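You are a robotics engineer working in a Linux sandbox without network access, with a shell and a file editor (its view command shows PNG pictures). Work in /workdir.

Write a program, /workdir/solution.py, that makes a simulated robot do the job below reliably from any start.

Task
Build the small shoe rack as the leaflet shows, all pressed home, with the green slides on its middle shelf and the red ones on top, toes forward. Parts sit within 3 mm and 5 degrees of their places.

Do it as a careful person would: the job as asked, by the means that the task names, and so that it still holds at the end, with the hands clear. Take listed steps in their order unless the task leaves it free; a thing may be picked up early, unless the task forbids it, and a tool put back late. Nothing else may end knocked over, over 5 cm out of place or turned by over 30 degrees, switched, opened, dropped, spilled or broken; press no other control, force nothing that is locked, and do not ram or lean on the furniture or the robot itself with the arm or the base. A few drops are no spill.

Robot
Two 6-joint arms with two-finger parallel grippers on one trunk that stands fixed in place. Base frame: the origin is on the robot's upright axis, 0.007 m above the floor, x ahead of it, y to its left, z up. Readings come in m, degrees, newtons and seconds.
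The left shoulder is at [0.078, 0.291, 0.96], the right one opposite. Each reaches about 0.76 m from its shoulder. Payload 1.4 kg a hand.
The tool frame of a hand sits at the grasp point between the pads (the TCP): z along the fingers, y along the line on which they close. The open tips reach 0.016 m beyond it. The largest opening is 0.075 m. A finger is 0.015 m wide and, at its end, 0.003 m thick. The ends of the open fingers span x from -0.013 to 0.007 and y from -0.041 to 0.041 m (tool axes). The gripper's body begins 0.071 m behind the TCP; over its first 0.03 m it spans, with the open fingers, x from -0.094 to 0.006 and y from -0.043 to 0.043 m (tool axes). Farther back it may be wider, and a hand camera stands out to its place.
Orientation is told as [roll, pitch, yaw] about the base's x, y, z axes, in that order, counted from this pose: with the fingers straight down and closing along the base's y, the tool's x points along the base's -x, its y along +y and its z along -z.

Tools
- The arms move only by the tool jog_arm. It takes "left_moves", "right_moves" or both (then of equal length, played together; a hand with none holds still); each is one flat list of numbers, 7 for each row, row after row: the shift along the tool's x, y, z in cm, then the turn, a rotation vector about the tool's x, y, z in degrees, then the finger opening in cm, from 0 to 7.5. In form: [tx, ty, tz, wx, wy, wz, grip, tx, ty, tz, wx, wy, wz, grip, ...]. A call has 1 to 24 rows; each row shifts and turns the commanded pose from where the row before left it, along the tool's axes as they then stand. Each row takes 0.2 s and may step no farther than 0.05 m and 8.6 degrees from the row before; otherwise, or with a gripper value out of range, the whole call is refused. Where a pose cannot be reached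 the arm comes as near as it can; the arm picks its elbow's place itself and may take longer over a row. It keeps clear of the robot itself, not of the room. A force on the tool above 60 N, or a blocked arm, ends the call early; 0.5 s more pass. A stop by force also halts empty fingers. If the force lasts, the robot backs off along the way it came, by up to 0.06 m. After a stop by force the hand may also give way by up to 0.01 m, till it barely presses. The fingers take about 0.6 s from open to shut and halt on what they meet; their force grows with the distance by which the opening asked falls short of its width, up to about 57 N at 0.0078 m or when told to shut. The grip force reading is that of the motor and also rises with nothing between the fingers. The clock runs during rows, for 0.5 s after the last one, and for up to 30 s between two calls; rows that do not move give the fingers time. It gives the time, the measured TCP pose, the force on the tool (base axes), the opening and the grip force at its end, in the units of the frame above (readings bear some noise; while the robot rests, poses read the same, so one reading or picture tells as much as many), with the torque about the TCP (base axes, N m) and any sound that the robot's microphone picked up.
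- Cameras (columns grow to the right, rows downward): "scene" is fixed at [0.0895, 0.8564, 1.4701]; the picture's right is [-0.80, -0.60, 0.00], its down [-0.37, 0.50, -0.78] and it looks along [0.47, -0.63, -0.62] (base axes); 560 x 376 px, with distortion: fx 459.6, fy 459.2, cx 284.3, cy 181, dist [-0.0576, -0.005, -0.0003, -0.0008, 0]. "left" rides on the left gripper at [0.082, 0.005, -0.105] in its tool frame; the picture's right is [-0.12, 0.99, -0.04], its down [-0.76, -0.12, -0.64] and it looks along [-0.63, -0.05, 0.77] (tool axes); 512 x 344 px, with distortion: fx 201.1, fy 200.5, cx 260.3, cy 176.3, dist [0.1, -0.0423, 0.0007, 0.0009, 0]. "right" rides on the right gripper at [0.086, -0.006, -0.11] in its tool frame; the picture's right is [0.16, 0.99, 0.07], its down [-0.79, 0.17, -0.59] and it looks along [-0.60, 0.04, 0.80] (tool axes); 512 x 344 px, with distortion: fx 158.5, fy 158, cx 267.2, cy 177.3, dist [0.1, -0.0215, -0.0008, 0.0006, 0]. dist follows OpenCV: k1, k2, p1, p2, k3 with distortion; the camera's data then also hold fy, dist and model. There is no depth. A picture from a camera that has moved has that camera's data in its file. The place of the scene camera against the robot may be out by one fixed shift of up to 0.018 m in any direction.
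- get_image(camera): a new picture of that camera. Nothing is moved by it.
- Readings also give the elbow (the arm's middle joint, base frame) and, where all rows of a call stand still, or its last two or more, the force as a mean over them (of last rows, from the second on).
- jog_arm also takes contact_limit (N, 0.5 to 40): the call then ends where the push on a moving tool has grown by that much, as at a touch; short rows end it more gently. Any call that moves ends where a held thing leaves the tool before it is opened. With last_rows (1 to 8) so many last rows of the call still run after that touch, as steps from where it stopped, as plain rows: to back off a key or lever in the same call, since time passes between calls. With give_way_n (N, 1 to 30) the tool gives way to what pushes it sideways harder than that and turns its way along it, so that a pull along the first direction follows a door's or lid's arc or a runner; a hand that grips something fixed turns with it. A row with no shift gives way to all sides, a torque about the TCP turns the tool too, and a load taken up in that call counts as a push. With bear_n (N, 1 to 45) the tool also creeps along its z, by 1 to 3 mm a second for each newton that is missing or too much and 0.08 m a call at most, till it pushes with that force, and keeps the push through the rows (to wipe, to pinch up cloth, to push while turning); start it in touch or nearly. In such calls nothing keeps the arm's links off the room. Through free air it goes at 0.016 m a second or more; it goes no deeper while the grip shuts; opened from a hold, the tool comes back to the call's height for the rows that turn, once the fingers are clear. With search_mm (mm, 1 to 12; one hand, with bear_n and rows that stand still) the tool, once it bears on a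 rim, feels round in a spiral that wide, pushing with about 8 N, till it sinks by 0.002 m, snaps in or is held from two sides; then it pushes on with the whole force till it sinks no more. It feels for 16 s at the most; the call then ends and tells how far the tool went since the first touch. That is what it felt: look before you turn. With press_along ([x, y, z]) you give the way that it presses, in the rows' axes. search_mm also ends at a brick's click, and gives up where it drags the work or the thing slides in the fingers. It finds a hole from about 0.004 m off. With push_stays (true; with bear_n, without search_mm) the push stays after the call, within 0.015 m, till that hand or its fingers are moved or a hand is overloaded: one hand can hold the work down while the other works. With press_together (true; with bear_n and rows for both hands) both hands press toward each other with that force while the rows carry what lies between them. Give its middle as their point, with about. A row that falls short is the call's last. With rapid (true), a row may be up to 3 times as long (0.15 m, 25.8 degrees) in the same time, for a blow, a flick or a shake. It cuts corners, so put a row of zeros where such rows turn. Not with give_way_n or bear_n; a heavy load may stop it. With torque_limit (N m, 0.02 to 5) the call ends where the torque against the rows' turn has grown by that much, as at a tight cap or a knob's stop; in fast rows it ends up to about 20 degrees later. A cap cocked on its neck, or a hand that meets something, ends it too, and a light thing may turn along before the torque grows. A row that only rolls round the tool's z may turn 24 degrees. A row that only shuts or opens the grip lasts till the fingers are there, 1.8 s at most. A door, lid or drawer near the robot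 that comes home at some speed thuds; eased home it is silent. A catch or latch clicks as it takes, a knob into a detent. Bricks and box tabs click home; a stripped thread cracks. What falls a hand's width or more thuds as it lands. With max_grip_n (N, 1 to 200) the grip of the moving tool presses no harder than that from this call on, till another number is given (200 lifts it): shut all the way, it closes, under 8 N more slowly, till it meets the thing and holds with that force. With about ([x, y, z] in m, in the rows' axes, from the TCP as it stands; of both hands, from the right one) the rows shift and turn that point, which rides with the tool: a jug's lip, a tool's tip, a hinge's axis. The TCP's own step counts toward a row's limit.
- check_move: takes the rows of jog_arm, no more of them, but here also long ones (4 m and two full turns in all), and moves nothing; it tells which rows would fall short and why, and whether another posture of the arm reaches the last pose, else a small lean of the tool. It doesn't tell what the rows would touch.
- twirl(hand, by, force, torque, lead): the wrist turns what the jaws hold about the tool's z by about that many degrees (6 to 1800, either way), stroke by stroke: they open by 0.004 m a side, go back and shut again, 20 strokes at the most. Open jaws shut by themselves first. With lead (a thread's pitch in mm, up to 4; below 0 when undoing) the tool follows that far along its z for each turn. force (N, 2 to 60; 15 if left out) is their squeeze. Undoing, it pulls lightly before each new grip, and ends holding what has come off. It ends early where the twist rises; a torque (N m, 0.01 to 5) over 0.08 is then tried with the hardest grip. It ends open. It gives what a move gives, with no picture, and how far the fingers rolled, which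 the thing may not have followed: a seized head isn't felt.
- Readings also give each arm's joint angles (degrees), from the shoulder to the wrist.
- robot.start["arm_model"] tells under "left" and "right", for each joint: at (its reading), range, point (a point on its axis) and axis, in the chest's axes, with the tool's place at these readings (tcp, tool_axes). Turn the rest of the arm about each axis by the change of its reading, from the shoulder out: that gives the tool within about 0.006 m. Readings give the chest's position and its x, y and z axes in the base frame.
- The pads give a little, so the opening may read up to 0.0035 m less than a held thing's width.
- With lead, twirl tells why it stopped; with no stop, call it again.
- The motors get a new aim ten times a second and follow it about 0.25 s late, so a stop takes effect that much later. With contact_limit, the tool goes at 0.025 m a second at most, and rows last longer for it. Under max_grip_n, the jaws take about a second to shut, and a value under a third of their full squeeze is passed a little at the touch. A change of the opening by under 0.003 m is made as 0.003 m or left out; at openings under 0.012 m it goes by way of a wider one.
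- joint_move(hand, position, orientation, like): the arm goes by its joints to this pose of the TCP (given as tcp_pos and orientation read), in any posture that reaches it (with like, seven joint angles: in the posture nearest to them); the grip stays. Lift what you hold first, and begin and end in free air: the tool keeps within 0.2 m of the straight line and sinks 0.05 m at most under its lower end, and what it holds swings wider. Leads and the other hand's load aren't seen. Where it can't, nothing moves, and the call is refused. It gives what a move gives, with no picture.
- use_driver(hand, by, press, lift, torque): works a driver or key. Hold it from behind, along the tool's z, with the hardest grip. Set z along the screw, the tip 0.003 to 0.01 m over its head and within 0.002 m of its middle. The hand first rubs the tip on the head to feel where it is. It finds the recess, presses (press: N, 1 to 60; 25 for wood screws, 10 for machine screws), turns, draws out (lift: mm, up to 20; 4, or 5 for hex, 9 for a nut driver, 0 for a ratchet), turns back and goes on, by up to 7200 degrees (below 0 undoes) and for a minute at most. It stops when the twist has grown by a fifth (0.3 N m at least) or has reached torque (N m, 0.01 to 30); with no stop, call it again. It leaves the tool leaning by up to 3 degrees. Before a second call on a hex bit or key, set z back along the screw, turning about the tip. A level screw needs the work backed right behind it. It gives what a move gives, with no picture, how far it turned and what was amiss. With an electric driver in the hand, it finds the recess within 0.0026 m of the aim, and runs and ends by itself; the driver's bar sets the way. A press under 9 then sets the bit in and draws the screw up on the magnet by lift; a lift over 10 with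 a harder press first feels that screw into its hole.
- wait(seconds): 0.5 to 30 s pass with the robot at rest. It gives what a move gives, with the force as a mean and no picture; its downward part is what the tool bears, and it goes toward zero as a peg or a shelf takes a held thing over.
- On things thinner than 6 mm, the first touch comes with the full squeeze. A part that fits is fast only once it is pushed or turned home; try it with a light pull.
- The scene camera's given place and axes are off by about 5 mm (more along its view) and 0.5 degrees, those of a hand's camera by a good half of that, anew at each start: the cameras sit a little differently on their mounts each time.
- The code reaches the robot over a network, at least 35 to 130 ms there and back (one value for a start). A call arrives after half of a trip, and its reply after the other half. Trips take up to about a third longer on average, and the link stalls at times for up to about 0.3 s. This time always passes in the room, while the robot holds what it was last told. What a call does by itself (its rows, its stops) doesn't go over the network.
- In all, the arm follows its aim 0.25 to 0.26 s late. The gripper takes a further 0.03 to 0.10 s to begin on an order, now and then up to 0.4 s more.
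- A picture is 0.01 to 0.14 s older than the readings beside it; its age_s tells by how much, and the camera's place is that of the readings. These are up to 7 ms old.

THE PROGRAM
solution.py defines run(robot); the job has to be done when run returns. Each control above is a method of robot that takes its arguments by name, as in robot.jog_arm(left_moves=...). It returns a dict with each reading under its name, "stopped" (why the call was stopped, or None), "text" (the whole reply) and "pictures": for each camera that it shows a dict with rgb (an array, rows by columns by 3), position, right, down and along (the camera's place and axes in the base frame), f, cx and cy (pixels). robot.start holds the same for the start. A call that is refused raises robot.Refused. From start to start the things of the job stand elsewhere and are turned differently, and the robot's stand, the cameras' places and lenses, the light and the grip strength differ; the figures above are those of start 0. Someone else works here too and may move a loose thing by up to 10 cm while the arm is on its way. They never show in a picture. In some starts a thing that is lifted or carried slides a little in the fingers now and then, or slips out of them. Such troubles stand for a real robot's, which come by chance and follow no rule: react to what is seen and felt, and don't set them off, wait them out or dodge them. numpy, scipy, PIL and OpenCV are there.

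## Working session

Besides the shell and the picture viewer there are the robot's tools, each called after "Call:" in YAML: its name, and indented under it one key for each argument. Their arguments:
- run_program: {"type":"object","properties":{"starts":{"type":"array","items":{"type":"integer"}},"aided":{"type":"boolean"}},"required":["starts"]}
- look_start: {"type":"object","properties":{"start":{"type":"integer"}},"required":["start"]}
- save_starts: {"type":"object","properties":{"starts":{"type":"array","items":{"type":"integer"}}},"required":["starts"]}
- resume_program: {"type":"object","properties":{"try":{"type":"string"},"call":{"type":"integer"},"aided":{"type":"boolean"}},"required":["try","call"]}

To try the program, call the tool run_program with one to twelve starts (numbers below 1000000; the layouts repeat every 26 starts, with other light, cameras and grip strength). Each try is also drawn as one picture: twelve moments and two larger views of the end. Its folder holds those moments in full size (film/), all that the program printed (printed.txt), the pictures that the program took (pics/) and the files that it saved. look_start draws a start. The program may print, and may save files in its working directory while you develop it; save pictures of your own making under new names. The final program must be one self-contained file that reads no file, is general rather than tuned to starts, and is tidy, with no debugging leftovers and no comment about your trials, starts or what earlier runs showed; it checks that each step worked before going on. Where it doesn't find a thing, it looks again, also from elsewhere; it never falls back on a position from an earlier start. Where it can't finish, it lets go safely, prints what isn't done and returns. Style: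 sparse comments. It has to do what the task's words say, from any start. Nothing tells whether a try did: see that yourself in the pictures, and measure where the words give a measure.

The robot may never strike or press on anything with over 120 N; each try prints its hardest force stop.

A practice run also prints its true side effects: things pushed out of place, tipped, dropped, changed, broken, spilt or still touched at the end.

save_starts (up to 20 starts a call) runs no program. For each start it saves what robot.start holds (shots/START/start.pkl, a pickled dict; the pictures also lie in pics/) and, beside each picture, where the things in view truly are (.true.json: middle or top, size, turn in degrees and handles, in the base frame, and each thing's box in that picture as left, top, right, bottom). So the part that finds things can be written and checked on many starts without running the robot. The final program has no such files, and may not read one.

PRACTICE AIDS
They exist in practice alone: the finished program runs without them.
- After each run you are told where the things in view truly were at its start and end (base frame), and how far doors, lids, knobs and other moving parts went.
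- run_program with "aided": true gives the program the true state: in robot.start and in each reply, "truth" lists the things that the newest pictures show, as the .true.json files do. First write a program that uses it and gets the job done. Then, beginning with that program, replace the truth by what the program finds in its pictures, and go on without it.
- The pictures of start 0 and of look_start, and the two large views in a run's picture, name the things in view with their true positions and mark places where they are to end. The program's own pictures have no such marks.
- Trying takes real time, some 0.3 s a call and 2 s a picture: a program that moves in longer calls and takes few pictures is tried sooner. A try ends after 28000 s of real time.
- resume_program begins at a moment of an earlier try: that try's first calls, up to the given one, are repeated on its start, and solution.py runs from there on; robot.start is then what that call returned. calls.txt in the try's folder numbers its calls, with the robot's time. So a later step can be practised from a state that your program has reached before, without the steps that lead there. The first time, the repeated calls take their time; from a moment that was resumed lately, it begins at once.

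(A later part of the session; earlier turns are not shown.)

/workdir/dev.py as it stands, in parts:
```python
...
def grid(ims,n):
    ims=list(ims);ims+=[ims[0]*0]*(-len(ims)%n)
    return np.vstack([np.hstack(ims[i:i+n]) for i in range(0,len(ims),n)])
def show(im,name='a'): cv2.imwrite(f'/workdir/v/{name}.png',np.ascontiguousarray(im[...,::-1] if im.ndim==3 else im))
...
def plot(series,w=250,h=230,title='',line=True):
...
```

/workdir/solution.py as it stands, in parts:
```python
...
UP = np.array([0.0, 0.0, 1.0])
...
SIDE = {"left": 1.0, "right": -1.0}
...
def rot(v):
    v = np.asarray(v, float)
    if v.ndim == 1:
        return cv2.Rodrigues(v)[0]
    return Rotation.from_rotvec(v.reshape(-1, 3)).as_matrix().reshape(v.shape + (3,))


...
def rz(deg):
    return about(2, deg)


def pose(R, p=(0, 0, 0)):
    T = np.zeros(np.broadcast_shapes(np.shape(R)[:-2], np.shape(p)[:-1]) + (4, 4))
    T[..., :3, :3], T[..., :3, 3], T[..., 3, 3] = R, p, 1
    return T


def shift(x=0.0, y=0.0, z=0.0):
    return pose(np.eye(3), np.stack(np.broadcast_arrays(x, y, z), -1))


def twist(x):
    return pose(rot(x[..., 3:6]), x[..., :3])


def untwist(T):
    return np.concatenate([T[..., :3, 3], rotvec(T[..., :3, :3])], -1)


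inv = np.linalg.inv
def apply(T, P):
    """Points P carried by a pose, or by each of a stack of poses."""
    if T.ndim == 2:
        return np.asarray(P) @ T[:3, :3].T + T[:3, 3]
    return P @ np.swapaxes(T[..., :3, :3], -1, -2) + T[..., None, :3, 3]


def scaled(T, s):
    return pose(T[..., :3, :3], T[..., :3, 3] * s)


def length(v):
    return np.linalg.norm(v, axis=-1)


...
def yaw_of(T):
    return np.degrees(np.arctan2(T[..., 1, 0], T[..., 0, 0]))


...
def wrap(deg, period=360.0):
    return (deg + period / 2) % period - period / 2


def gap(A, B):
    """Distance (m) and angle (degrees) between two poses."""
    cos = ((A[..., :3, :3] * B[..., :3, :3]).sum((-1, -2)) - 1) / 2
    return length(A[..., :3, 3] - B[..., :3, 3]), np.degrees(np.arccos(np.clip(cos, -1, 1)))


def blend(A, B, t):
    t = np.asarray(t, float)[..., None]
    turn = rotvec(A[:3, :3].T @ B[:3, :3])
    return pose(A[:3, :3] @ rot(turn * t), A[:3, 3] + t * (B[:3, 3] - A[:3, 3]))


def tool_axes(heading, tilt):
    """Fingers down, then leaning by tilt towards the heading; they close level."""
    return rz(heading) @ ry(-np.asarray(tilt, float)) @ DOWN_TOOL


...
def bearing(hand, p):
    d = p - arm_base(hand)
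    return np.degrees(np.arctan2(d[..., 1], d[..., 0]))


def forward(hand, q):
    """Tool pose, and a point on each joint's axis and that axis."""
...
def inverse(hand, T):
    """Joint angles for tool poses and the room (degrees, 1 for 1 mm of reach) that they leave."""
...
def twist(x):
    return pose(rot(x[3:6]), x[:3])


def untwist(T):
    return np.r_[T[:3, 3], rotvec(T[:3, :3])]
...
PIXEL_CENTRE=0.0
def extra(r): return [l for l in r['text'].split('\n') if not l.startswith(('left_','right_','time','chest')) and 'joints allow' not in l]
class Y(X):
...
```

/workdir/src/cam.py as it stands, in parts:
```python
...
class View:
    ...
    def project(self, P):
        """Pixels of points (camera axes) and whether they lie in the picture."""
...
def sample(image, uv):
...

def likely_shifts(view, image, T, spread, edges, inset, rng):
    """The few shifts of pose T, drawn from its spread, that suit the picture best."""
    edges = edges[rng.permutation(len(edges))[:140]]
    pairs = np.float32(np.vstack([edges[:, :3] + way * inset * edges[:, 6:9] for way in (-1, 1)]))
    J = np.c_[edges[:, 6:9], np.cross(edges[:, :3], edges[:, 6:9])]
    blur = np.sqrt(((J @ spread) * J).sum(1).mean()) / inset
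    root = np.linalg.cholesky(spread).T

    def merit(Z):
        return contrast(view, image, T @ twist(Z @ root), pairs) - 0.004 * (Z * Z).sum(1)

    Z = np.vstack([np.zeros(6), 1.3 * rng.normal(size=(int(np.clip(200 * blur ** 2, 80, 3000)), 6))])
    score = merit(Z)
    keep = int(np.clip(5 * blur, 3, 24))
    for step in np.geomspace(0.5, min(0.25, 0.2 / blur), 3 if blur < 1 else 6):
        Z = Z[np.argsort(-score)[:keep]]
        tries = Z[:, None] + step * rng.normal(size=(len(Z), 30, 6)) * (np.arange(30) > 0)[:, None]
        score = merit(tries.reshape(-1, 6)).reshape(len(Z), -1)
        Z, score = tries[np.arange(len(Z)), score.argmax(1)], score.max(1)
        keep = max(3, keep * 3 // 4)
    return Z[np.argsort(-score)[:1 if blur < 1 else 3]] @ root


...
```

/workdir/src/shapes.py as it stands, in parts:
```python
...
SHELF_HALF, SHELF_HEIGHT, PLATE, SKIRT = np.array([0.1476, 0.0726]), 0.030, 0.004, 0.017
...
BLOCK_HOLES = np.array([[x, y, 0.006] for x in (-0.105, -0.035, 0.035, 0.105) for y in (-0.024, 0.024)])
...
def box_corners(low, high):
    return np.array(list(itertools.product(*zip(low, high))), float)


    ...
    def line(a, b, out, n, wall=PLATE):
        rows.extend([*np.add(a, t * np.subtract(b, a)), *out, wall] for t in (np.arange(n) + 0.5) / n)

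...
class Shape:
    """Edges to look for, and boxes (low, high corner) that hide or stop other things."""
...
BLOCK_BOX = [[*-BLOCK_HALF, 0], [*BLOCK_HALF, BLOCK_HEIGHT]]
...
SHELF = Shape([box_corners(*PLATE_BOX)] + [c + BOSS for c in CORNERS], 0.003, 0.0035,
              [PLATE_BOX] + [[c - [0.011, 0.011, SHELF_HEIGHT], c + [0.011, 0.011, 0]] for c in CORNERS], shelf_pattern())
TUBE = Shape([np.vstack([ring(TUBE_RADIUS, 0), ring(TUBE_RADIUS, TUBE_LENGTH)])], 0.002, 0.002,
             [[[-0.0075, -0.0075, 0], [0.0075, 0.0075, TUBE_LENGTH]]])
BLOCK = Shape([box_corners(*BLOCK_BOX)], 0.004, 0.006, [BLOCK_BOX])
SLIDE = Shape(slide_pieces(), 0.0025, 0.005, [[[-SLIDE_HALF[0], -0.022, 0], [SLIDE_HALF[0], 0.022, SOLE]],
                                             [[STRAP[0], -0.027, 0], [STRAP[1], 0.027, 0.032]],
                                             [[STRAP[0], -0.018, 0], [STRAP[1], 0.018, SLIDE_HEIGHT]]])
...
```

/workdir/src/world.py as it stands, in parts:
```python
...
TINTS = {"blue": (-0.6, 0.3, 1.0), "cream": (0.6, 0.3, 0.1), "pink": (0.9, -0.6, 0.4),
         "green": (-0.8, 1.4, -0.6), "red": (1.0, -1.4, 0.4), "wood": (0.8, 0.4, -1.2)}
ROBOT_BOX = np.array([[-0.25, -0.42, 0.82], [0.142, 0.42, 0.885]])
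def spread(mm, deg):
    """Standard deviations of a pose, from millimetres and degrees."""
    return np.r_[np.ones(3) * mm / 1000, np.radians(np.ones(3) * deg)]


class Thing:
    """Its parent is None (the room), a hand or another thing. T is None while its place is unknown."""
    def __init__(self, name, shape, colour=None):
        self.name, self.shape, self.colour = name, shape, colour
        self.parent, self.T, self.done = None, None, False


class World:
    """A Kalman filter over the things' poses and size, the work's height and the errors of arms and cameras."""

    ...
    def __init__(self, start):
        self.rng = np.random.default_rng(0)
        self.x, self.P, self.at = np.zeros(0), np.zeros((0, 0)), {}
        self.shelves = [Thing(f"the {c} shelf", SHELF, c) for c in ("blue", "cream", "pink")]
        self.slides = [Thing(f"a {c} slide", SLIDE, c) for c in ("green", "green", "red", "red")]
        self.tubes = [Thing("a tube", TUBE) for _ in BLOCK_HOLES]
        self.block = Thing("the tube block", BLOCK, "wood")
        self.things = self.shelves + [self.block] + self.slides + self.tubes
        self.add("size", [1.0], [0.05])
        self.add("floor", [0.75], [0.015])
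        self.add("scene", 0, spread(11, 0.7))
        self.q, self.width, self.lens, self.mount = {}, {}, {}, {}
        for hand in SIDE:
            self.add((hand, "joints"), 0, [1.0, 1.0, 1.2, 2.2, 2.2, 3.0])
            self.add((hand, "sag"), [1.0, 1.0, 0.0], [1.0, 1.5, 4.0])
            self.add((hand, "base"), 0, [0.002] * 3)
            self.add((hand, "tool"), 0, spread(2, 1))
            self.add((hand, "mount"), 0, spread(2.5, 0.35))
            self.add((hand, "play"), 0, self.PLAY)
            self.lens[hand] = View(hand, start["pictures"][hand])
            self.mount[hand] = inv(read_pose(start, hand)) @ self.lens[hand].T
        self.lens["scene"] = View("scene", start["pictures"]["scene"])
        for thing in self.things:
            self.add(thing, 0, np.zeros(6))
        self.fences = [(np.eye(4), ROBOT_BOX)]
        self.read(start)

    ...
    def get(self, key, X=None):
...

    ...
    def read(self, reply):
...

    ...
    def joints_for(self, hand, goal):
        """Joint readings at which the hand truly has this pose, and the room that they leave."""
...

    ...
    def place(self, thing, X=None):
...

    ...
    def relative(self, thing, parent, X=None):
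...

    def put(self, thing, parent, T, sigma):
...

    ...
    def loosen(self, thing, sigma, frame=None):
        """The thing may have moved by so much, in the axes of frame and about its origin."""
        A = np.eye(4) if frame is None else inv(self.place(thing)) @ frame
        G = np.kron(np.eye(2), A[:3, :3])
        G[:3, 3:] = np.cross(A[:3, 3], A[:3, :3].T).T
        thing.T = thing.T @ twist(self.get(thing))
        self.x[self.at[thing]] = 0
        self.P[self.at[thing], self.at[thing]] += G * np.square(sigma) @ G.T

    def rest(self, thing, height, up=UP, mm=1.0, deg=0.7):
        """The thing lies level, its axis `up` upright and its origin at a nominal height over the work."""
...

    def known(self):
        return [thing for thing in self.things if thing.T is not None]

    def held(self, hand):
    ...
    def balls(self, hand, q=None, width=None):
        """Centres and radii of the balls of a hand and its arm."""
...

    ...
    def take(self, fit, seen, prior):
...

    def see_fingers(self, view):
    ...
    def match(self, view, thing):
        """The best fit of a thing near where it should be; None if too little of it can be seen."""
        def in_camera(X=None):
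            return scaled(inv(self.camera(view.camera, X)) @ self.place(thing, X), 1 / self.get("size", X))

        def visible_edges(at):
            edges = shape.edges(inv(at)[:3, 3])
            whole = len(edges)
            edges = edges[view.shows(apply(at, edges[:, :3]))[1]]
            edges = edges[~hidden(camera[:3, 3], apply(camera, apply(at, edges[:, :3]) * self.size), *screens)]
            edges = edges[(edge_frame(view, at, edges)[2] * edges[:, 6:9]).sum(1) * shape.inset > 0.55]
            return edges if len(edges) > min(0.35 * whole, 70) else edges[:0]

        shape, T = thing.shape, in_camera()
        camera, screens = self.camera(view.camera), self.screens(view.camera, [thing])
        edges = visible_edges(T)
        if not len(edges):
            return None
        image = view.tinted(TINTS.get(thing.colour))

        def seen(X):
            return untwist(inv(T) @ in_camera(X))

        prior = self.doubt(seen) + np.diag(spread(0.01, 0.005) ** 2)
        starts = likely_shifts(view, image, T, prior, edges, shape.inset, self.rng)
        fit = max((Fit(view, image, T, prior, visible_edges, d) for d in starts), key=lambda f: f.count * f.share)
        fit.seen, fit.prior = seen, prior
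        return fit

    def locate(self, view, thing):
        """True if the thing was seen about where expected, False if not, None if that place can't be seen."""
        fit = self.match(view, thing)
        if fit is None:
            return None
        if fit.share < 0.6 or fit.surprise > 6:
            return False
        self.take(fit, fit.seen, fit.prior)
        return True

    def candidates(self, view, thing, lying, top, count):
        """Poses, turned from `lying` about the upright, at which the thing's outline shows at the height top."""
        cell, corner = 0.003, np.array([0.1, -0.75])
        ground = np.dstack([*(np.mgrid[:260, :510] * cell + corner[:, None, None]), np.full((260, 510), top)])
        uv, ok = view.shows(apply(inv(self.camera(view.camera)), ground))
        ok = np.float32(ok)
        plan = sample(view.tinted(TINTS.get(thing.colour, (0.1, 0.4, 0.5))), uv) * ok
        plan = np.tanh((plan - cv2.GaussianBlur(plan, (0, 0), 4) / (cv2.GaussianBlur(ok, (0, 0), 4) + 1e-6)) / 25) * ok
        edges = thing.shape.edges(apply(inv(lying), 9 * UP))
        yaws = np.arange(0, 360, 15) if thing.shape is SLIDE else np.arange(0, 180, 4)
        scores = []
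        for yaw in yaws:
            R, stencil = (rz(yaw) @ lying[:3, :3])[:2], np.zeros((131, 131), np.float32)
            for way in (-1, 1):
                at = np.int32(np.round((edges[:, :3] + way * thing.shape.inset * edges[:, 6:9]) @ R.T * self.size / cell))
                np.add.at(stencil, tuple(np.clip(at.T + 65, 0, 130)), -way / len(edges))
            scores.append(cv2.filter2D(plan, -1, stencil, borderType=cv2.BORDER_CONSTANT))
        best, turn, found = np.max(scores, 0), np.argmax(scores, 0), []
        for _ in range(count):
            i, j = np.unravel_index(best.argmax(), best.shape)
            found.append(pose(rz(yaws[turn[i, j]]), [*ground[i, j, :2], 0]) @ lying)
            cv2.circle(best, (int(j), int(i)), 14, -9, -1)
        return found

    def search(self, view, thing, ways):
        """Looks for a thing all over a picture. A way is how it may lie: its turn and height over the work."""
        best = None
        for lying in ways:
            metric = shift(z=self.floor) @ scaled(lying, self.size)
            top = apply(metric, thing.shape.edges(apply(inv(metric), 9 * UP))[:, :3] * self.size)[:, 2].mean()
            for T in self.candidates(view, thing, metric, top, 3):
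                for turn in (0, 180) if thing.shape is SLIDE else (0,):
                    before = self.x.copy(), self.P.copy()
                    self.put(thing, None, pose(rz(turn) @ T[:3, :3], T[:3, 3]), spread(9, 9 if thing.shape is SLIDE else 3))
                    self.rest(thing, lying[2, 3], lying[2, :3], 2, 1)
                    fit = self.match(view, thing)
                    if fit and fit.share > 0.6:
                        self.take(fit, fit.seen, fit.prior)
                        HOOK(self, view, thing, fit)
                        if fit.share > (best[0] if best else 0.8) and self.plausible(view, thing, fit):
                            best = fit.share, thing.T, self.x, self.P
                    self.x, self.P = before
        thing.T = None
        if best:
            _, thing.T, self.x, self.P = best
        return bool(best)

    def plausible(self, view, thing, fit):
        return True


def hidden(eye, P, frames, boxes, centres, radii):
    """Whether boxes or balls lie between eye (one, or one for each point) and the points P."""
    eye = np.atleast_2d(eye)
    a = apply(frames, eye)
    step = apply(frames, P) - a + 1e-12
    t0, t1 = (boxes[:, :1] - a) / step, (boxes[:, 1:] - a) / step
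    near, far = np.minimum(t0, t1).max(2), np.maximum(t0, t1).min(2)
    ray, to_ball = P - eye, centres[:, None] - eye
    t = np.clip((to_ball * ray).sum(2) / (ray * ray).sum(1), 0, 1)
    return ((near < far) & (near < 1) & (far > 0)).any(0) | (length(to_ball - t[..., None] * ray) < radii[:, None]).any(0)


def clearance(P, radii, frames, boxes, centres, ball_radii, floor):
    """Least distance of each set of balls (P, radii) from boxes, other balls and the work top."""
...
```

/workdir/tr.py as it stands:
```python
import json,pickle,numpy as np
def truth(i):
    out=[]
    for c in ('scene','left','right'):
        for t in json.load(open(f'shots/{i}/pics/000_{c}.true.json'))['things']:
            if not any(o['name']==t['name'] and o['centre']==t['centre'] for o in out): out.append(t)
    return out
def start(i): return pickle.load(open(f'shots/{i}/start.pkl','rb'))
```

```bash
cd /workdir && cat > t2.py <<'EOF'
from dev import *
R=pickle.load(open('v/R.pkl','rb'));np.set_printoptions(precision=2)
for key in sorted({r[2:4] for r in R if r[1]=='scene' and r[2] not in('blue','pink')}):
    S=[r for r in R if r[2:4]==key and r[1]=='scene'];P=lambda a:np.percentile(a,[0,10,50,90,100])
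    print(key,len(S),'share',P([r[4] for r in S]),'con',P([r[6] for r in S]),P([r[5] for r in S]))
ims=[]
for rel in (0,1):
    ser=[]
    for lab in('pink','cream','blue'):
        S=[r for r in R if r[2]=='cream' and r[3]==lab];c=np.log([r[7] for r in S])-rel*np.log([r[8] for r in S]);ser.append((c[:,0]-c[:,1],c[:,2]-c[:,1]))
        if rel==0 and lab!='blue':
            for k in np.argsort(c[:,0]-c[:,1])[:3]: print(lab,S[k][:2],S[k][5],S[k][7:])
    ims.append(plot(ser,450,400,line=False))
print([(r[:3],round(r[4],2),r[5]) for r in R if r[1]=='scene' and r[3]=='none' and r[4]>.8])
show(grid(ims,2))
EOF
python t2.py
```

```text
('cream', 'blue') 28 share [0.89 0.91 0.98 0.99 1.  ] con [0.72 0.76 0.85 0.9  0.93] [ 78.  394.6 549.  582.5 591. ]
('cream', 'cream') 32 share [0.88 0.93 0.99 1.   1.  ] con [0.77 0.85 0.95 0.98 0.98] [114.  275.7 551.5 591.9 592. ]
('cream', 'none') 31 share [0.92 0.97 1.   1.   1.  ] con [0.8  0.85 0.96 0.98 0.98] [241. 347. 584. 592. 592.]
('cream', 'pink') 29 share [0.91 0.95 0.99 1.   1.  ] con [0.79 0.85 0.95 0.97 0.98] [282.  433.  585.  591.2 592. ]
('green', 'green') 48 share [0.71 0.87 0.96 0.99 1.  ] con [0.93 0.97 0.99 1.   1.  ] [ 48.   94.4 122.5 130.  132. ]
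('green', 'green-flip') 12 share [0.66 0.68 0.76 0.82 0.88] con [0.77 0.82 0.92 0.97 0.98] [ 28.   44.8  62.  104.7 108. ]
('green', 'none') 33 share [0.6  0.61 0.75 0.99 1.  ] con [0.52 0.63 0.96 0.99 1.  ] [ 22.   34.4  79.  128.8 131. ]
('red', 'none') 36 share [0.6  0.63 0.84 1.   1.  ] con [0.56 0.68 0.99 1.   1.  ] [ 54.   63.  104.  125.5 130. ]
('red', 'red') 54 share [0.74 0.84 0.97 1.   1.  ] con [0.91 0.99 1.   1.   1.  ] [ 50.   92.1 110.  128.7 134. ]
('red', 'red-flip') 7 share [0.61 0.64 0.7  0.85 0.87] con [0.68 0.83 0.97 0.99 1.  ] [ 39.   42.6  73.  109.2 111. ]
('wood', 'none') 48 share [0.61 0.63 0.75 0.94 1.  ] con [0.55 0.6  0.87 0.97 1.  ] [ 58.   87.7 102.5 143.1 169. ]
('wood', 'tube') 28 share [0.68 0.73 0.87 0.98 1.  ] con [0.81 0.86 0.94 0.98 1.  ] [ 87.   90.8 114.  158.9 169. ]
pink (33, 'scene') 418 (array([185.61, 216.78, 237.21], dtype=float32), array([122.89, 143.46, 175.27], dtype=float32))
pink (14, 'scene') 568 (array([247.2 , 233.51, 245.46], dtype=float32), array([118.94,  98.9 , 109.61], dtype=float32))
pink (1, 'right') 185 (array([222.89, 208.39, 230.38], dtype=float32), array([100.55, 106.38, 109.79], dtype=float32))
cream (33, 'scene') 241 (array([192.41, 244.81, 246.83], dtype=float32), array([111.69, 158.42, 164.75], dtype=float32))
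cream (29, 'scene') 535 (array([225.31, 245.6 , 241.89], dtype=float32), array([105.16, 122.19, 110.63], dtype=float32))
cream (22, 'scene') 114 (array([208.41, 222.68, 215.29], dtype=float32), array([130.38, 144.78, 128.71], dtype=float32))
[((0, 'scene', 'cream'), np.float64(0.99), np.int64(589)), ((0, 'scene', 'pink'), np.float64(1.0), np.int64(590)), ((0, 'scene', 'wood'), np.float64(0.83), np.int64(105)), ((2, 'scene', 'cream'), np.float64(1.0), np.int64(584)), ((2, 'scene', 'pink'), np.float64(1.0), np.int64(584)), ((2, 'scene', 'wood'), np.float64(0.84), np.int64(134)), ((2, 'scene', 'wood'), np.float64(0.84), np.int64(134)), ((3, 'scene', 'blue'), np.float64(0.93), np.int64(504)), ((3, 'scene', 'cream'), np.float64(1.0), np.int64(591)), ((3, 'scene', 'pink'), np.float64(1.0), np.int64(591)), ((3, 'scene', 'pink'), np.float64(1.0), np.int64(592)), ((3, 'scene', 'wood'), np.float64(0.85), np.int64(111)), ((3, 'scene', 'green'), np.float64(0.97), np.int64(122)), ((3, 'scene', 'red'), np.float64(0.99), np.int64(127)), ((4, 'scene', 'red'), np.float64(0.98), np.int64(126)), ((5, 'scene', 'blue'), np.float64(0.99), np.int64(451)), ((5, 'scene', 'pink'), np.float64(0.99), np.int64(451)), ((5, 'scene', 'wood'), np.float64(0.93), np.int64(148)), ((5, 'scene', 'red'), np.float64(0.99), np.int64(110)), ((6, 'scene', 'blue'), np.float64(0.99), np.int64(585)), ((6, 'scene', 'blue'), np.float64(0.99), np.int64(588)), ((6, 'scene', 'cream'), np.float64(0.98), np.int64(581)), ((6, 'scene', 'cream'), np.float64(0.99), np.int64(584)), ((6, 'scene', 'pink'), np.float64(0.99), np.int64(585)), ((6, 'scene', 'pink'), np.float64(0.98), np.int64(583)), ((6, 'scene', 'wood'), np.float64(0.96), np.int64(88)), ((6, 'scene', 'green'), np.float64(1.0), np.int64(130)), ((7, 'scene', 'blue'),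 np.float64(0.99), np.int64(345)), ((7, 'scene', 'cream'), np.float64(1.0), np.int64(347)), ((7, 'scene', 'pink'), np.float64(1.0), np.int64(347)), ((7, 'scene', 'wood'), np.float64(0.88), np.int64(114)), ((8, 'scene', 'blue'), np.float64(0.96), np.int64(558)), ((8, 'scene', 'red'), np.float64(0.89), np.int64(109)), ((9, 'scene', 'blue'), np.float64(1.0), np.int64(592)), ((9, 'scene', 'cream'), np.float64(1.0), np.int64(592)), ((9, 'scene', 'pink'), np.float64(1.0), np.int64(592)), ((10, 'scene', 'blue'), np.float64(1.0), np.int64(346)), ((10, 'scene', 'cream'), np.float64(0.98), np.int64(284)), ((10, 'scene', 'pink'), np.float64(0.99), np.int64(287)), ((10, 'scene', 'green'), np.float64(0.82), np.int64(106)), ((10, 'scene', 'green'), np.float64(1.0), np.int64(131)), ((11, 'scene', 'green'), np.float64(0.99), np.int64(130)), ((12, 'scene', 'blue'), np.float64(0.98), np.int64(490)), ((12, 'scene', 'wood'), np.float64(1.0), np.int64(92)), ((12, 'scene', 'wood'), np.float64(0.99), np.int64(92)), ((12, 'scene', 'red'), np.float64(0.85), np.int64(114)), ((13, 'scene', 'blue'), np.float64(0.95), np.int64(303)), ((13, 'scene', 'cream'), np.float64(0.94), np.int64(303)), ((13, 'scene', 'pink'), np.float64(0.94), np.int64(303)), ((13, 'scene', 'green'), np.float64(0.96), np.int64(114)), ((14, 'scene', 'blue'), np.float64(1.0), np.int64(592)), ((14, 'scene', 'cream'), np.float64(1.0), np.int64(592)), ((14, 'scene', 'cream'), np.float64(1.0), np.int64(592)), ((14, 'scene', 'pink'), np.float64(1.0), np.int64(592)), ((14, 'scene', 'pink'), np.float64(1.0), np.int64(592)), ((15, 'scene', 'blue'), np.float64(0.92), np.int64(545)), ((15, 'scene', 'cream'), np.float64(0.98), np.int64(583)), ((15, 'scene', 'pink'), np.float64(1.0), np.int64(591)), ((15, 'scene', 'pink'), np.float64(0.99),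 np.int64(588)), ((15, 'scene', 'green'), np.float64(0.82), np.int64(28)), ((15, 'scene', 'red'), np.float64(0.96), np.int64(108)), ((16, 'scene', 'blue'), np.float64(1.0), np.int64(592)), ((16, 'scene', 'blue'), np.float64(0.98), np.int64(491)), ((16, 'scene', 'blue'), np.float64(1.0), np.int64(591)), ((16, 'scene', 'cream'), np.float64(1.0), np.int64(592)), ((16, 'scene', 'cream'), np.float64(0.96), np.int64(483)), ((16, 'scene', 'cream'), np.float64(1.0), np.int64(590)), ((16, 'scene', 'pink'), np.float64(1.0), np.int64(592)), ((16, 'scene', 'pink'), np.float64(0.96), np.int64(481)), ((16, 'scene', 'green'), np.float64(0.92), np.int64(120)), ((16, 'scene', 'red'), np.float64(0.83), np.int64(104)), ((17, 'scene', 'blue'), np.float64(1.0), np.int64(592)), ((17, 'scene', 'cream'), np.float64(1.0), np.int64(592)), ((17, 'scene', 'pink'), np.float64(1.0), np.int64(592)), ((18, 'scene', 'blue'), np.float64(0.99), np.int64(429)), ((18, 'scene', 'cream'), np.float64(1.0), np.int64(591)), ((18, 'scene', 'pink'), np.float64(1.0), np.int64(591)), ((18, 'scene', 'green'), np.float64(0.9), np.int64(60)), ((20, 'scene', 'red'), np.float64(0.98), np.int64(127)), ((21, 'scene', 'blue'), np.float64(0.99), np.int64(586)), ((21, 'scene', 'cream'), np.float64(0.99), np.int64(587)), ((21, 'scene', 'pink'), np.float64(0.99), np.int64(587)), ((21, 'scene', 'pink'), np.float64(0.99), np.int64(588)), ((21, 'scene', 'wood'), np.float64(0.92), np.int64(141)), ((21, 'scene', 'wood'), np.float64(0.81), np.int64(58)), ((21, 'scene', 'green'), np.float64(0.98), np.int64(129)), ((21, 'scene', 'red'), np.float64(1.0), np.int64(125)), ((22, 'scene', 'blue'), np.float64(1.0), np.int64(534)), ((22, 'scene', 'blue'), np.float64(1.0), np.int64(536)), ((22, 'scene', 'cream'), np.float64(0.98), np.int64(526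)), ((22, 'scene', 'pink'), np.float64(0.98), np.int64(526)), ((22, 'scene', 'green'), np.float64(0.96), np.int64(126)), ((22, 'scene', 'red'), np.float64(1.0), np.int64(130)), ((23, 'scene', 'blue'), np.float64(1.0), np.int64(591)), ((23, 'scene', 'cream'), np.float64(1.0), np.int64(591)), ((23, 'scene', 'pink'), np.float64(1.0), np.int64(591)), ((23, 'scene', 'red'), np.float64(1.0), np.int64(110)), ((24, 'scene', 'blue'), np.float64(0.99), np.int64(587)), ((24, 'scene', 'cream'), np.float64(1.0), np.int64(592)), ((24, 'scene', 'pink'), np.float64(1.0), np.int64(592)), ((24, 'scene', 'green'), np.float64(0.96), np.int64(116)), ((24, 'scene', 'red'), np.float64(0.93), np.int64(125)), ((25, 'scene', 'pink'), np.float64(1.0), np.int64(591)), ((28, 'scene', 'blue'), np.float64(1.0), np.int64(435)), ((28, 'scene', 'blue'), np.float64(1.0), np.int64(437)), ((28, 'scene', 'cream'), np.float64(0.98), np.int64(428)), ((28, 'scene', 'cream'), np.float64(0.98), np.int64(430)), ((28, 'scene', 'wood'), np.float64(0.81), np.int64(100)), ((28, 'scene', 'wood'), np.float64(0.91), np.int64(109)), ((28, 'scene', 'wood'), np.float64(0.89), np.int64(107)), ((28, 'scene', 'red'), np.float64(1.0), np.int64(89)), ((29, 'scene', 'blue'), np.float64(1.0), np.int64(535)), ((29, 'scene', 'blue'), np.float64(0.99), np.int64(529)), ((29, 'scene', 'cream'), np.float64(1.0), np.int64(534)), ((29, 'scene', 'cream'), np.float64(0.99), np.int64(529)), ((29, 'scene', 'pink'), np.float64(1.0), np.int64(535)), ((29, 'scene', 'pink'), np.float64(0.99), np.int64(529)), ((29, 'scene', 'green'), np.float64(0.98), np.int64(113)), ((29, 'scene', 'red'), np.float64(0.93), np.int64(115)), ((30, 'scene', 'blue'), np.float64(0.91), np.int64(441)), ((30, 'scene', 'cream'), np.float64(0.92), np.int64(443)), ((30, 'scene',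 'pink'), np.float64(0.92), np.int64(444)), ((30, 'scene', 'red'), np.float64(0.82), np.int64(107)), ((31, 'scene', 'wood'), np.float64(0.95), np.int64(148)), ((32, 'scene', 'blue'), np.float64(0.98), np.int64(580)), ((32, 'scene', 'cream'), np.float64(0.97), np.int64(575)), ((32, 'scene', 'pink'), np.float64(0.98), np.int64(579)), ((33, 'scene', 'blue'), np.float64(0.98), np.int64(238)), ((33, 'scene', 'cream'), np.float64(1.0), np.int64(241)), ((34, 'scene', 'pink'), np.float64(1.0), np.int64(590)), ((34, 'scene', 'red'), np.float64(0.96), np.int64(108)), ((34, 'scene', 'red'), np.float64(0.95), np.int64(105)), ((35, 'scene', 'blue'), np.float64(1.0), np.int64(592)), ((35, 'scene', 'blue'), np.float64(1.0), np.int64(591)), ((35, 'scene', 'cream'), np.float64(1.0), np.int64(591)), ((35, 'scene', 'cream'), np.float64(1.0), np.int64(591)), ((35, 'scene', 'pink'), np.float64(1.0), np.int64(590)), ((35, 'scene', 'pink'), np.float64(1.0), np.int64(591)), ((35, 'scene', 'green'), np.float64(0.8), np.int64(85)), ((35, 'scene', 'red'), np.float64(0.98), np.int64(120)), ((36, 'scene', 'blue'), np.float64(0.98), np.int64(548)), ((36, 'scene', 'cream'), np.float64(0.98), np.int64(549)), ((36, 'scene', 'pink'), np.float64(0.97), np.int64(547)), ((36, 'scene', 'red'), np.float64(0.9), np.int64(104)), ((37, 'scene', 'wood'), np.float64(0.98), np.int64(169)), ((37, 'scene', 'green'), np.float64(0.99), np.int64(128)), ((38, 'scene', 'blue'), np.float64(0.99), np.int64(540)), ((38, 'scene', 'pink'), np.float64(0.99), np.int64(584)), ((38, 'scene', 'wood'), np.float64(0.92), np.int64(159)), ((38, 'scene', 'wood'), np.float64(0.92), np.int64(159)), ((39, 'scene', 'wood'), np.float64(0.86), np.int64(116)), ((39, 'scene', 'green'), np.float64(0.99), np.int64(78)), ((39, 'scene', 'red'), np.float64(0.85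), np.int64(110))]
```

View /workdir/v/a.png

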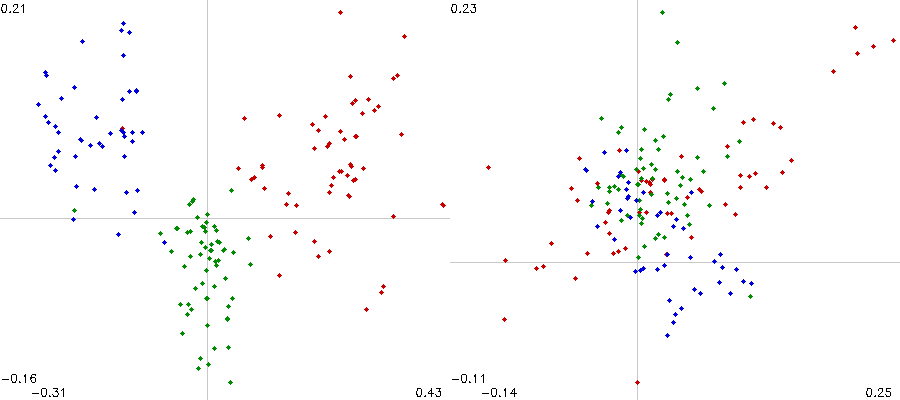

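```bash
cd /workdir && python - <<'EOF'
s=open('src/shapes.py').read()
s=s.replace("BLOCK = Shape([box_corners(*BLOCK_BOX)], 0.004, 0.006, [BLOCK_BOX])","BLOCK = Shape([box_corners(*BLOCK_BOX)[1::2]], 0.004, 0.005, [BLOCK_BOX])")
open('src/shapes.py','w').write(s)
s=open('src/world.py').read()
a=s.index('    def search(');b=s.index('def hidden(')
s=s[:a]+'''    def search(self, view, thing, ways):
        """Looks for a thing all over a picture. A way is how it may lie: its turn and height over the work."""
        before, best = self.snapshot(thing), None
        slide = thing.shape is SLIDE
        for lying in ways:
            metric = shift(z=self.floor) @ scaled(lying, self.size)
            for T, turn in itertools.product(self.candidates(view, thing, metric), (0, 180) if slide else (0,)):
                self.put(thing, None, pose(rz(turn) @ T[:3, :3], T[:3, 3]), spread(9, 9 if slide else 3))
                self.rest(thing, lying[2, 3], lying[2, :3], 2.5, 1.2)
                fit = None if self.overlaps(thing) else self.match(view, thing)
                if fit and fit.share > 0.8 and has_colour(view, thing, fit):
                    self.loosen(thing, spread([100, 100, 0], [0, 0, 45]), shift(*T[:3, 3]))
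                    self.take(fit, fit.seen, fit.prior)
                    merit = fit.count * fit.share ** 4
                    if not self.overlaps(thing) and (best is None or merit > best[0]):
                        best = merit, self.snapshot(thing)
                self.restore(thing, before)
        if best:
            self.restore(thing, best[1])
        return bool(best)

    def overlaps(self, thing):
        core = apply(self.place(thing), (thing.shape.points + thing.shape.middle) / 2 * self.size)
        frames, boxes = self.boxes([other for other in self.things if thing in (other, other.parent)])
        inside = apply(frames, core)
        return ((inside > boxes[:, :1]) & (inside < boxes[:, 1:])).all(2).any(0).mean() > 0.15


def colour_of(view, thing, fit):
    """Red over green and blue over green, as logarithms, just inside the edges."""
    uv = view.project(apply(fit.pose, fit.edges[:, :3] - thing.shape.inset * fit.edges[:, 6:9]))[0]
    logs = np.log(sample(view.soft, uv) + 5)
    return logs[:, ::2] - logs[:, 1:2]


def has_colour(view, thing, fit):
    red, blue = colour_of(view, thing, fit).T
    test = {"green": (red < -0.2) & (blue < -0.15), "red": red > 0.5, "wood": red - blue > 0.1}
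    return np.mean(test.get(thing.colour, True)) > 0.7


'''+s[b:]
s=s.replace('''    def candidates(self, view, thing, lying, top, count):
        """Poses, turned from `lying` about the upright, at which the thing's outline shows at the height top."""
''','''    def candidates(self, view, thing, lying, count=4):
        """Poses, turned from `lying` about the upright, at which the thing's outline shows in a plan view."""
        edges = thing.shape.edges(apply(inv(lying), 9 * UP))
        top = apply(lying, edges[:, :3] * self.size)[:, 2].mean()
''').replace('''        edges = thing.shape.edges(apply(inv(lying), 9 * UP))
        yaws''','''        yaws''')
s=s.replace('''"wood": (0.8, 0.4, -1.2)}''','''"wood": (0.8, 0.4, -1.2), "pale": (0.2, 0.4, 0.4)}''').replace("TINTS.get(thing.colour, (0.1, 0.4, 0.5))",'TINTS[thing.colour or "pale"]')
s=s.replace('''[Thing(f"the {c} shelf", SHELF, c) for c in ("blue", "cream", "pink")]''','''[Thing("shelf", SHELF, "pale") for _ in range(3)]''').replace('Thing(f"a {c} slide"','Thing(f"{c} slide"').replace('"a tube"','"tube"').replace('"the tube block"','"tube block"')
s=s.replace('''        thing.T = thing.T @ twist(self.get(thing))
        self.x[self.at[thing]] = 0
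''','''        thing.T = thing.T @ twist(self.get(thing))
        self.x[self.at[thing]] = 0
''')
s=s.replace('''        self.fences = [''','''        for tube, hole in zip(self.tubes, BLOCK_HOLES):
            self.put(tube, self.block, shift(*hole), spread([0.6, 0.6, 0.4], 0.5))
        self.fences = [''')
s=s.replace('''        return [thing for thing in self.things if thing.T is not None]
''','''        return [thing for thing in self.things if thing.placed()]

    def snapshot(self, thing):
        return thing.parent, thing.T, self.x.copy(), self.P.copy()

    def restore(self, thing, snapshot):
        thing.parent, thing.T, self.x, self.P = *snapshot[:2], snapshot[2].copy(), snapshot[3].copy()
''').replace('''None, None, False
''','''None, None, False

    def placed(self):
        return self.T is not None and (not isinstance(self.parent, Thing) or self.parent.placed())
''')
s=s.replace("if fit.share < 0.6 or fit.surprise > 6:","if fit.share < (0.8 if fit.blur > 2 else 0.6) or fit.surprise > 6 or not has_colour(view, thing, fit):")
s=s.replace('''        starts = likely_shifts(view, image, T, prior, edges, shape.inset, self.rng)
''','''        J = np.c_[edges[:, 6:9], np.cross(edges[:, :3], edges[:, 6:9])]
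        blur = np.sqrt(((J @ prior) * J).sum(1).mean()) / shape.inset
        starts = likely_shifts(view, image, T, prior, blur, edges, shape.inset, self.rng)
''').replace("fit.seen, fit.prior = seen, prior","fit.seen, fit.prior, fit.blur = seen, prior, blur")
s=s.replace("np.ones(3) * mm / 1000, np.radians(np.ones(3) * deg)","np.ones(3) * mm / 1000, np.radians(np.ones(3) * deg)")
open('src/world.py','w').write(s)
s=open('src/cam.py').read()
s=s.replace("def likely_shifts(view, image, T, spread, edges, inset, rng):","def likely_shifts(view, image, T, spread, blur, edges, inset, rng):").replace('''    J = np.c_[edges[:, 6:9], np.cross(edges[:, :3], edges[:, 6:9])]
    blur = np.sqrt(((J @ spread) * J).sum(1).mean()) / inset
''','')
open('src/cam.py','w').write(s)
EOF
cat > src/arms.py <<'EOF'


# ---------------------------------------------------------------- moving the arms

OPEN = 0.075


class Trouble(Exception):
    """A step didn't go as it should."""


class Arms:
    """Moves the soft, sticky arms so that the hands truly get where they should."""

    STICKING = np.array([0.03, 0.35, 0.1, 0.65, 0.55, 0.35])
    STIFFNESS = np.array([350.0, 350, 370, 13, 11, 10])

    def __init__(self, robot, world):
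        self.robot, self.world = robot, world
        self.aim = dict(world.q)
        self.opening = {hand: min(world.width[hand], OPEN) for hand in SIDE}
        # How far each joint stays behind its aim, when it last fell and when it last rose.
        self.lag = {hand: np.array([-self.STICKING, self.STICKING]) for hand in SIDE}
        self.force = {hand: np.zeros(3) for hand in SIDE}
        self.snaps = 0

    def send(self, paths):
        """Runs the hands' aims through lists of joint angles, a row for each."""
        longest = max(len(path) for path in paths.values())
        for first in range(0, longest, 24):
            moves, aims = {}, {}
            for hand, path in paths.items():
                q = np.asarray(path)[np.minimum(np.arange(first, min(first + 24, longest)), len(path) - 1)]
                T = forward(hand, np.vstack([self.aim[hand], q]))[0]
                steps = untwist(inv(T[:-1]) @ T[1:])
                rows = np.c_[100 * steps[:, :3], np.degrees(steps[:, 3:]), np.full(len(q), 100 * self.opening[hand])]
                moves[hand + "_moves"], aims[hand] = rows.ravel().tolist(), q[-1]
            try:
                reply = self.robot.jog_arm(**moves)
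            except self.robot.Refused as refusal:
                raise Trouble(f"a move was refused: {refusal}")
            self.aim.update(aims)
            self.world.read(reply)
            self.force = {hand: np.array(reply[hand + "_contact_force"]) for hand in SIDE}
            self.snaps += sum(line.count("snap") for line in reply["text"].split("\n") if "heard" in line)
            if reply["stopped"] or "out of reach" in reply["text"]:
                self.aim.update({hand: self.world.q[hand] for hand in paths})
                raise Trouble(f"a move ended early: {reply['stopped'] or 'out of reach'}")

    def paced(self, hand, path, stride):
        """Rows along a path of joint angles, at most stride apart, easing in and out."""
        path = np.vstack([self.aim[hand], path])
        path = np.vstack([np.linspace(a, b, 2 + int(np.abs(b - a).max()))[1:] for a, b in zip(path, path[1:])])
        path = np.vstack([self.aim[hand], path])
        T = forward(hand, path)[0]
        far, turn = gap(T[:-1], T[1:])
        run = np.r_[0, np.cumsum(np.maximum(far / stride, turn / min(8.2, 250 * stride)) + 1e-9)]
        n = int(np.ceil(run[-1] + (1 if run[-1] > 2 else 0)))
        pace = np.r_[0.5, np.ones(n - 2), 0.5] if n > 3 else np.ones(n)
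        at = np.cumsum(pace) / pace.sum() * run[-1]
        return np.stack([np.interp(at, run, joint) for joint in path.T], 1)

    def lead(self, hand, q, change):
        """The aim that brings the joints to q when they get there by this change."""
        falling, rising = self.lag[hand]
        now = np.clip(self.aim[hand] - self.world.q[hand], np.minimum(falling, rising), np.maximum(falling, rising))
        return q + now + (np.where(change > 0, rising, falling) - now) * np.clip(np.abs(change) / 0.1, 0, 1)

    def learn(self, hand, change):
        way, joints = np.int32(change > 0), np.arange(6)
        miss = self.aim[hand] - self.world.q[hand] - self.lag[hand][way, joints]
        self.lag[hand][way, joints] += np.clip(miss, -0.6, 0.6) * 0.5 * (np.abs(change) > 0.05)

    def grip(self, hand, opening):
        self.opening[hand] = opening
        self.send({hand: [self.aim[hand]]})

    def joints(self, hand, goal):
        q, room = self.world.joints_for(hand, goal)
        if np.min(room) < 0:
            raise Trouble("a pose is out of reach")
        return q

    def glide(self, hand, goal, stride=0.015):
        """A straight move."""
        here = self.world.hand(hand)
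        path = self.joints(hand, blend(here, goal, np.linspace(0, 1, 2 + int(gap(here, goal)[0] / 0.01))[1:]))
        aims = self.lead(hand, path, np.diff(np.vstack([self.world.q[hand], path]), axis=0))
        self.send({hand: self.paced(hand, np.vstack([self.world.q[hand] + aims[0] - path[0], aims]), stride)})

    def settle(self, hand, goal, mm=1.2, deg=1.0, point=np.zeros(3), tries=5):
        """Small corrections, in free air, till a point of the hand is near its goal."""
        for attempt in range(tries + 1):
            here, q = self.world.hand(hand), self.world.q[hand]
            miss, turn = apply(goal, point) - apply(here, point), gap(here, goal)[1]
            near = length(miss * [1, 1, 0.5]) < mm / 1000 and turn < deg
            if near or attempt == tries:
                return near
            change = self.joints(hand, goal) - q
            change[3:] *= np.abs(change[3:]) > deg / 2
            _, joints, axes = forward(hand, q)
            J = np.radians(np.cross(axes, apply(here, point) - joints).T)
            change[:3] = np.linalg.solve(J[:, :3].T @ J[:, :3] + 1e-8 * np.eye(3), J[:, :3].T @ (miss - J[:, 3:] @ change[3:]))
            self.send({hand: self.paced(hand, [self.lead(hand, q + change, change)], 0.01)})
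            self.learn(hand, change)

    def press(self, hand, point, forces, done):
        """Bears straight down on a point with rising force till done() holds, then eases off."""
        q = self.world.q[hand]
        _, joints, axes = forward(hand, q)
        per_newton = np.degrees(-np.cross(axes, point - joints)[:, 2] / self.STIFFNESS)
        per_newton[:3] *= 1.55
        trim = np.zeros(6)
        for force in forces:
            self.send({hand: self.paced(hand, [q + trim + force * per_newton], 0.012)})
            sunk = forward(hand, q)[0][2, 3] - forward(hand, self.world.q[hand])[0][2, 3]
            if done() or sunk > 0.014 + 0.0006 * force:
                break
            trim[3:] += 0.7 * (q - self.world.q[hand])[3:]
        self.send({hand: self.paced(hand, [q], 0.025)})
        return done()

    def room(self, hand, q, obstacles, width=None):
        """Clearance of the arm and what it holds, at each of a stack of joint angles."""
        world = self.world
        centres, radii = world.balls(hand, q, width)
        held = world.held(hand)
        if held:
            points = apply(world.hand(hand, q=q) @ world.relative(held, hand), held.shape.points * world.size)
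            centres, radii = np.concatenate([centres, points], -2), np.r_[radii, np.zeros(points.shape[-2])]
        return clearance(centres, radii, *obstacles)

    def route(self, hand, goal):
        """Corners of a path in joint angles that keeps clear of everything."""
        world, start = self.world, self.world.q[hand]
        obstacles = world.obstacles(hand, [world.held(hand)])
        width = max(world.width[hand], self.opening[hand])
        A, B = forward(hand, np.array([start, goal]))[0]
        ends = self.room(hand, np.array([start, goal]), obstacles, width) - 0.003

        def shortfall(corners):
            q = np.vstack([np.linspace(a, b, 3 + int(np.abs(b - a).max() / 2.5)) for a, b in zip(corners, corners[1:])])
            T = forward(hand, q)[0]
            needed = np.minimum(np.minimum(ends[0] + 0.25 * gap(T, A)[0], ends[1] + 0.25 * gap(T, B)[0]), 0.025)
            return (needed - self.room(hand, q, obstacles, width)).max()

        if shortfall([start, goal]) <= 0:
            return [start, goal]
        n = 400
        at = np.sort(world.rng.choice([0, 0, 0.3, 0.7, 1, 1], (n, 2)), 1)
        vias = forward(hand, start + at[..., None] * (goal - start))[0]
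        size = world.rng.uniform(0.2, 1.6, (n, 1, 1))
        vias[..., :3, 3] += size * world.rng.normal([-0.03, 0, 0.08], 0.05, (n, 2, 3))
        outward = rz(bearing(hand, vias[..., :3, 3]))[..., 1] * size * world.rng.normal(-0.1, 0.2, (n, 2, 1))
        vias[..., :3, :3] = rot(outward) @ vias[..., :3, :3]
        q, room = inverse(hand, vias)
        options = [np.vstack([start, pair, goal]) for pair in q[room.min(1) > 5]]
        options.sort(key=lambda corners: length(np.diff(corners, axis=0) * [1, 1, 1, 0.6, 0.5, 0.3]).sum())
        best = 0.012, None
        for corners in options:
            short = shortfall(corners)
            if short <= 0:
                return corners
            best = min(best, (short, corners), key=lambda option: option[0])
        if best[1] is None:
            raise Trouble("no clear way for the arm")
        return best[1]

    def travel(self, hand, goal, opening=None):
        if opening is not None:
            self.opening[hand] = opening
        corners = np.array(self.route(hand, self.joints(hand, goal)))
        corners[-1] = self.lead(hand, corners[-1], corners[-1] - corners[-2])
        rows = self.paced(hand, corners[1:], 0.035 if self.world.held(hand) else 0.045)
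        self.send({hand: np.vstack([rows, rows[-1]])})
EOF
cat > src/survey.py <<'EOF'


# ---------------------------------------------------------------- finding things

# Places to look round from (for the left hand, mirrored for the right): x, y, z, heading, tilt.
LOOKOUTS = [(0.36, 0.37, 1.05, -8, 24), (0.40, 0.17, 1.08, -28, 32), (0.33, 0.20, 1.03, 25, 12), (0.50, 0.30, 1.03, -60, 38),
            (0.24, 0.42, 1.02, 0, 2), (0.54, 0.36, 1.05, 10, 36)]


def lookout(hand, n):
    x, y, z, heading, tilt = LOOKOUTS[n]
    return pose(tool_axes(SIDE[hand] * heading, tilt), (x, SIDE[hand] * y, z))


def upright(thing):
    return shift(z=SHELF_HEIGHT if thing.shape is SHELF else 0.0)


class Eyes:
    def __init__(self, robot, world, arms):
        self.robot, self.world, self.arms = robot, world, arms

    def view(self, camera):
        return self.world.view(camera, self.robot.get_image(camera=camera)["pictures"][camera])

    def survey(self):
        """Finds all things and, from the shelves' patterns, the errors of arms and cameras."""
        world, arms = self.world, self.arms
        colours = {camera: {} for camera in world.lens}
        for hand in SIDE:
            world.see_fingers(world.lens[hand])
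        self.scan(world.lens["scene"], colours["scene"])
        for n in range(len(LOOKOUTS)):
            paths = {hand: arms.paced(hand, [inverse(hand, lookout(hand, n))[0]], 0.045) for hand in SIDE}
            arms.send({hand: np.vstack([path, path[-1], path[-1]]) for hand, path in paths.items()})
            for camera in ("scene", *SIDE):
                if camera in SIDE or len(world.known()) < len(world.things):
                    self.scan(self.view(camera), colours[camera])
            compared = [seen for seen in colours.values() if len(seen) == 3]
            if n >= 2 and compared and len(world.known()) == len(world.things) and all(colours[hand] for hand in SIDE):
                break
        else:
            missing = {thing.name for thing in world.things if not thing.placed()}
            raise Trouble("not found: " + (", ".join(missing) or "a clear view of the shelves"))
        tone = {shelf: sum(seen[shelf] for seen in compared) for shelf in world.shelves}
        blue = min(tone, key=lambda shelf: tone[shelf] @ [1, -1])
        world.shelves = [blue] + sorted(set(tone) - {blue}, key=lambda shelf: tone[shelf] @ [1, 0.5])
        for shelf, colour in zip(world.shelves, ("blue", "cream", "pink")):
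            shelf.name, shelf.colour = colour + " shelf", colour

    def scan(self, view, colours):
        world = self.world
        fits = {shelf: shelf.placed() and world.match(view, shelf) for shelf in world.shelves}
        anchored = view.camera == "scene" or not any(shelf.placed() for shelf in world.shelves)
        for shelf in sorted((s for s in fits if fits[s]), key=lambda s: -fits[s].count * fits[s].share ** 4):
            anchored = world.locate(view, shelf) or anchored
        if not anchored:
            return
        for thing in world.shelves + [world.block] + world.slides:
            seen = world.locate(view, thing) if thing.placed() else False
            if seen is False:
                seen = world.search(view, thing, [upright(thing)])
            if seen and thing.shape is SHELF:
                colours[thing] = np.median(colour_of(view, thing, thing.fit), 0)
EOF
python - <<'EOF'
s=open('/workdir/src/world.py').read()
s=s.replace('''            return False
        self.take(fit, fit.seen, fit.prior)
''','''            return False
        self.take(fit, fit.seen, fit.prior)
        thing.fit = fit
''').replace("best = merit, self.snapshot(thing)\n","best, thing.fit = (merit, self.snapshot(thing)), fit\n").replace("self.parent, self.T, self.done = None, None, False","self.parent, self.T, self.fit, self.done = None, None, None, False")
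open('/workdir/src/world.py','w').write(s)
EOF
cat > src/devhooks.py <<'EOF'


# ---- dev only
import pickle, time, traceback, copy
np.set_printoptions(precision=4, suppress=True, linewidth=200)
LOG = dict(t=0.0, n=0, truth=[], views=[], calls=[])
def log(*a): print('[%6.1f]' % LOG['t'], *a, flush=True)
def mm(v): return (np.asarray(v) * 1000).round(1)
def pd(T): d = untwist(T); return '%s %s' % (mm(d[:3]), np.degrees(d[3:]).round(2))
class Spy:
    def __init__(s, r): s.r = r; s.start = r.start; s.Refused = r.Refused; LOG['truth'] = r.start.get('truth') or []; pickle.dump(dict(r.start), open('start.pkl', 'wb'))
    def jog_arm(s, **k):
        r = s.r.jog_arm(**k); LOG['t'] = r['time']
        ex = [l for l in r['text'].split('\n') if not l.startswith(('left_', 'right_', 'time', 'chest')) and 'joints allow' not in l]
        if ex or r['stopped']: log('ROBOT', r['stopped'], ex)
        LOG['calls'].append({a: b for a, b in r.items() if a not in ('pictures', 'truth', 'text')})
        return r
    def get_image(s, **k):
        r = s.r.get_image(**k); LOG['truth'] = r.get('truth') or []; LOG['calls'].append(k); return r
def state(w):
    ix = lambda p: w.things.index(p) if isinstance(p, Thing) else p
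    return dict(x=w.x.copy(), P=w.P.copy(), q=dict(w.q), width=dict(w.width), fences=list(w.fences), shelves=[ix(t) for t in w.shelves],
                things=[(t.name, t.colour, ix(t.parent), t.T, t.done) for t in w.things])
def flush():
    for v in LOG['views']:
        im = cv2.resize(v.rgb, None, fx=2, fy=2, interpolation=cv2.INTER_CUBIC)
        for ok, f in v.drawn:
            for u, m in zip(f.uv, f.met): cv2.circle(im, tuple(int(a) for a in u * 2 + 1), 1, ((0, 255, 0) if ok else (255, 255, 0)) if m else (255, 0, 0), -1)
        cv2.imwrite('o%03d.jpg' % v.n, (im if v.camera == 'scene' else im[::-1, ::-1])[..., ::-1])
        log('  view', v.n, v.camera, ' '.join(v.notes))
    LOG['views'] = []
def hook():
    ov, om, ol, os_, osend = World.view, World.match, World.locate, World.search, Arms.send
    def view(w, camera, picture):
        flush(); v = ov(w, camera, picture); LOG['n'] += 1; v.n = LOG['n']; v.drawn = []; v.notes = []; LOG['views'].append(v)
        pickle.dump(dict(cam=camera, pic=picture, state=state(w), truth=LOG['truth'], t=LOG['t'], call=len(LOG['calls'])), open('v%03d.pkl' % v.n, 'wb'))
        return v
    def match(w, v, t): w.last = om(w, v, t); return w.last
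    def locate(w, v, t, *a, **k):
        r = ol(w, v, t, *a, **k); f = w.last
        if f and hasattr(v, 'notes'):
            v.notes.append('%s%s%d(%d,%.2f,%.1f)' % ('' if r else '!', t.name[:2] if 'block' not in t.name else 'BL', w.things.index(t), f.count, f.share, getattr(f, 'surprise', 0)))
            if f.count: v.drawn.append((r, f))
        return r
    def search(w, v, t, *a, **k):
        r = os_(w, v, t, *a, **k)
        if hasattr(v, 'notes'):
            v.notes.append('S:%s%d=%s' % (t.name[:2], w.things.index(t), r and '%d,%.2f' % (t.fit.count, t.fit.share)))
            if r: v.drawn.append((r, t.fit))
        return r
    def send(a, paths): flush(); return osend(a, paths)
    World.view, World.match, World.locate, World.search, Arms.send = view, match, locate, search, send
def compare(w, truth):
    out = []
    for t in w.known():
        T = w.place(t); c = apply(T, t.shape.middle * w.size)
        o = [u for u in truth if t.name in u['name'] and ('block' in t.name) == ('block' in u['name'])]
        if o and t.shape is not TUBE:
            u = min(o, key=lambda u: length(c - u['centre']))
            out.append('%s %s %.1f' % (t.name[:3], mm(c - u['centre']).round(0), wrap(yaw_of(T) - u['yaw'], 360 if t.shape is SLIDE else 180)))
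    return ' | '.join(out)
EOF
cat > x_survey.py <<'EOF'
def run(robot):
    hook(); robot = Spy(robot); w = World(robot.start); a = Arms(robot, w); e = Eyes(robot, w, a)
    try: e.survey()
    except Trouble as t: print('TROUBLE', t)
    flush(); print(compare(w, robot.start['truth']), 'size %.4f' % w.size, 'cpu', time.process_time())
    pickle.dump(state(w), open('end.pkl', 'wb'))
    print('\n' * 1600)
EOF
cat src/{kin,shapes,cam,world,arms,survey,devhooks}.py x_survey.py > solution.py
```

```text
(no output)
```

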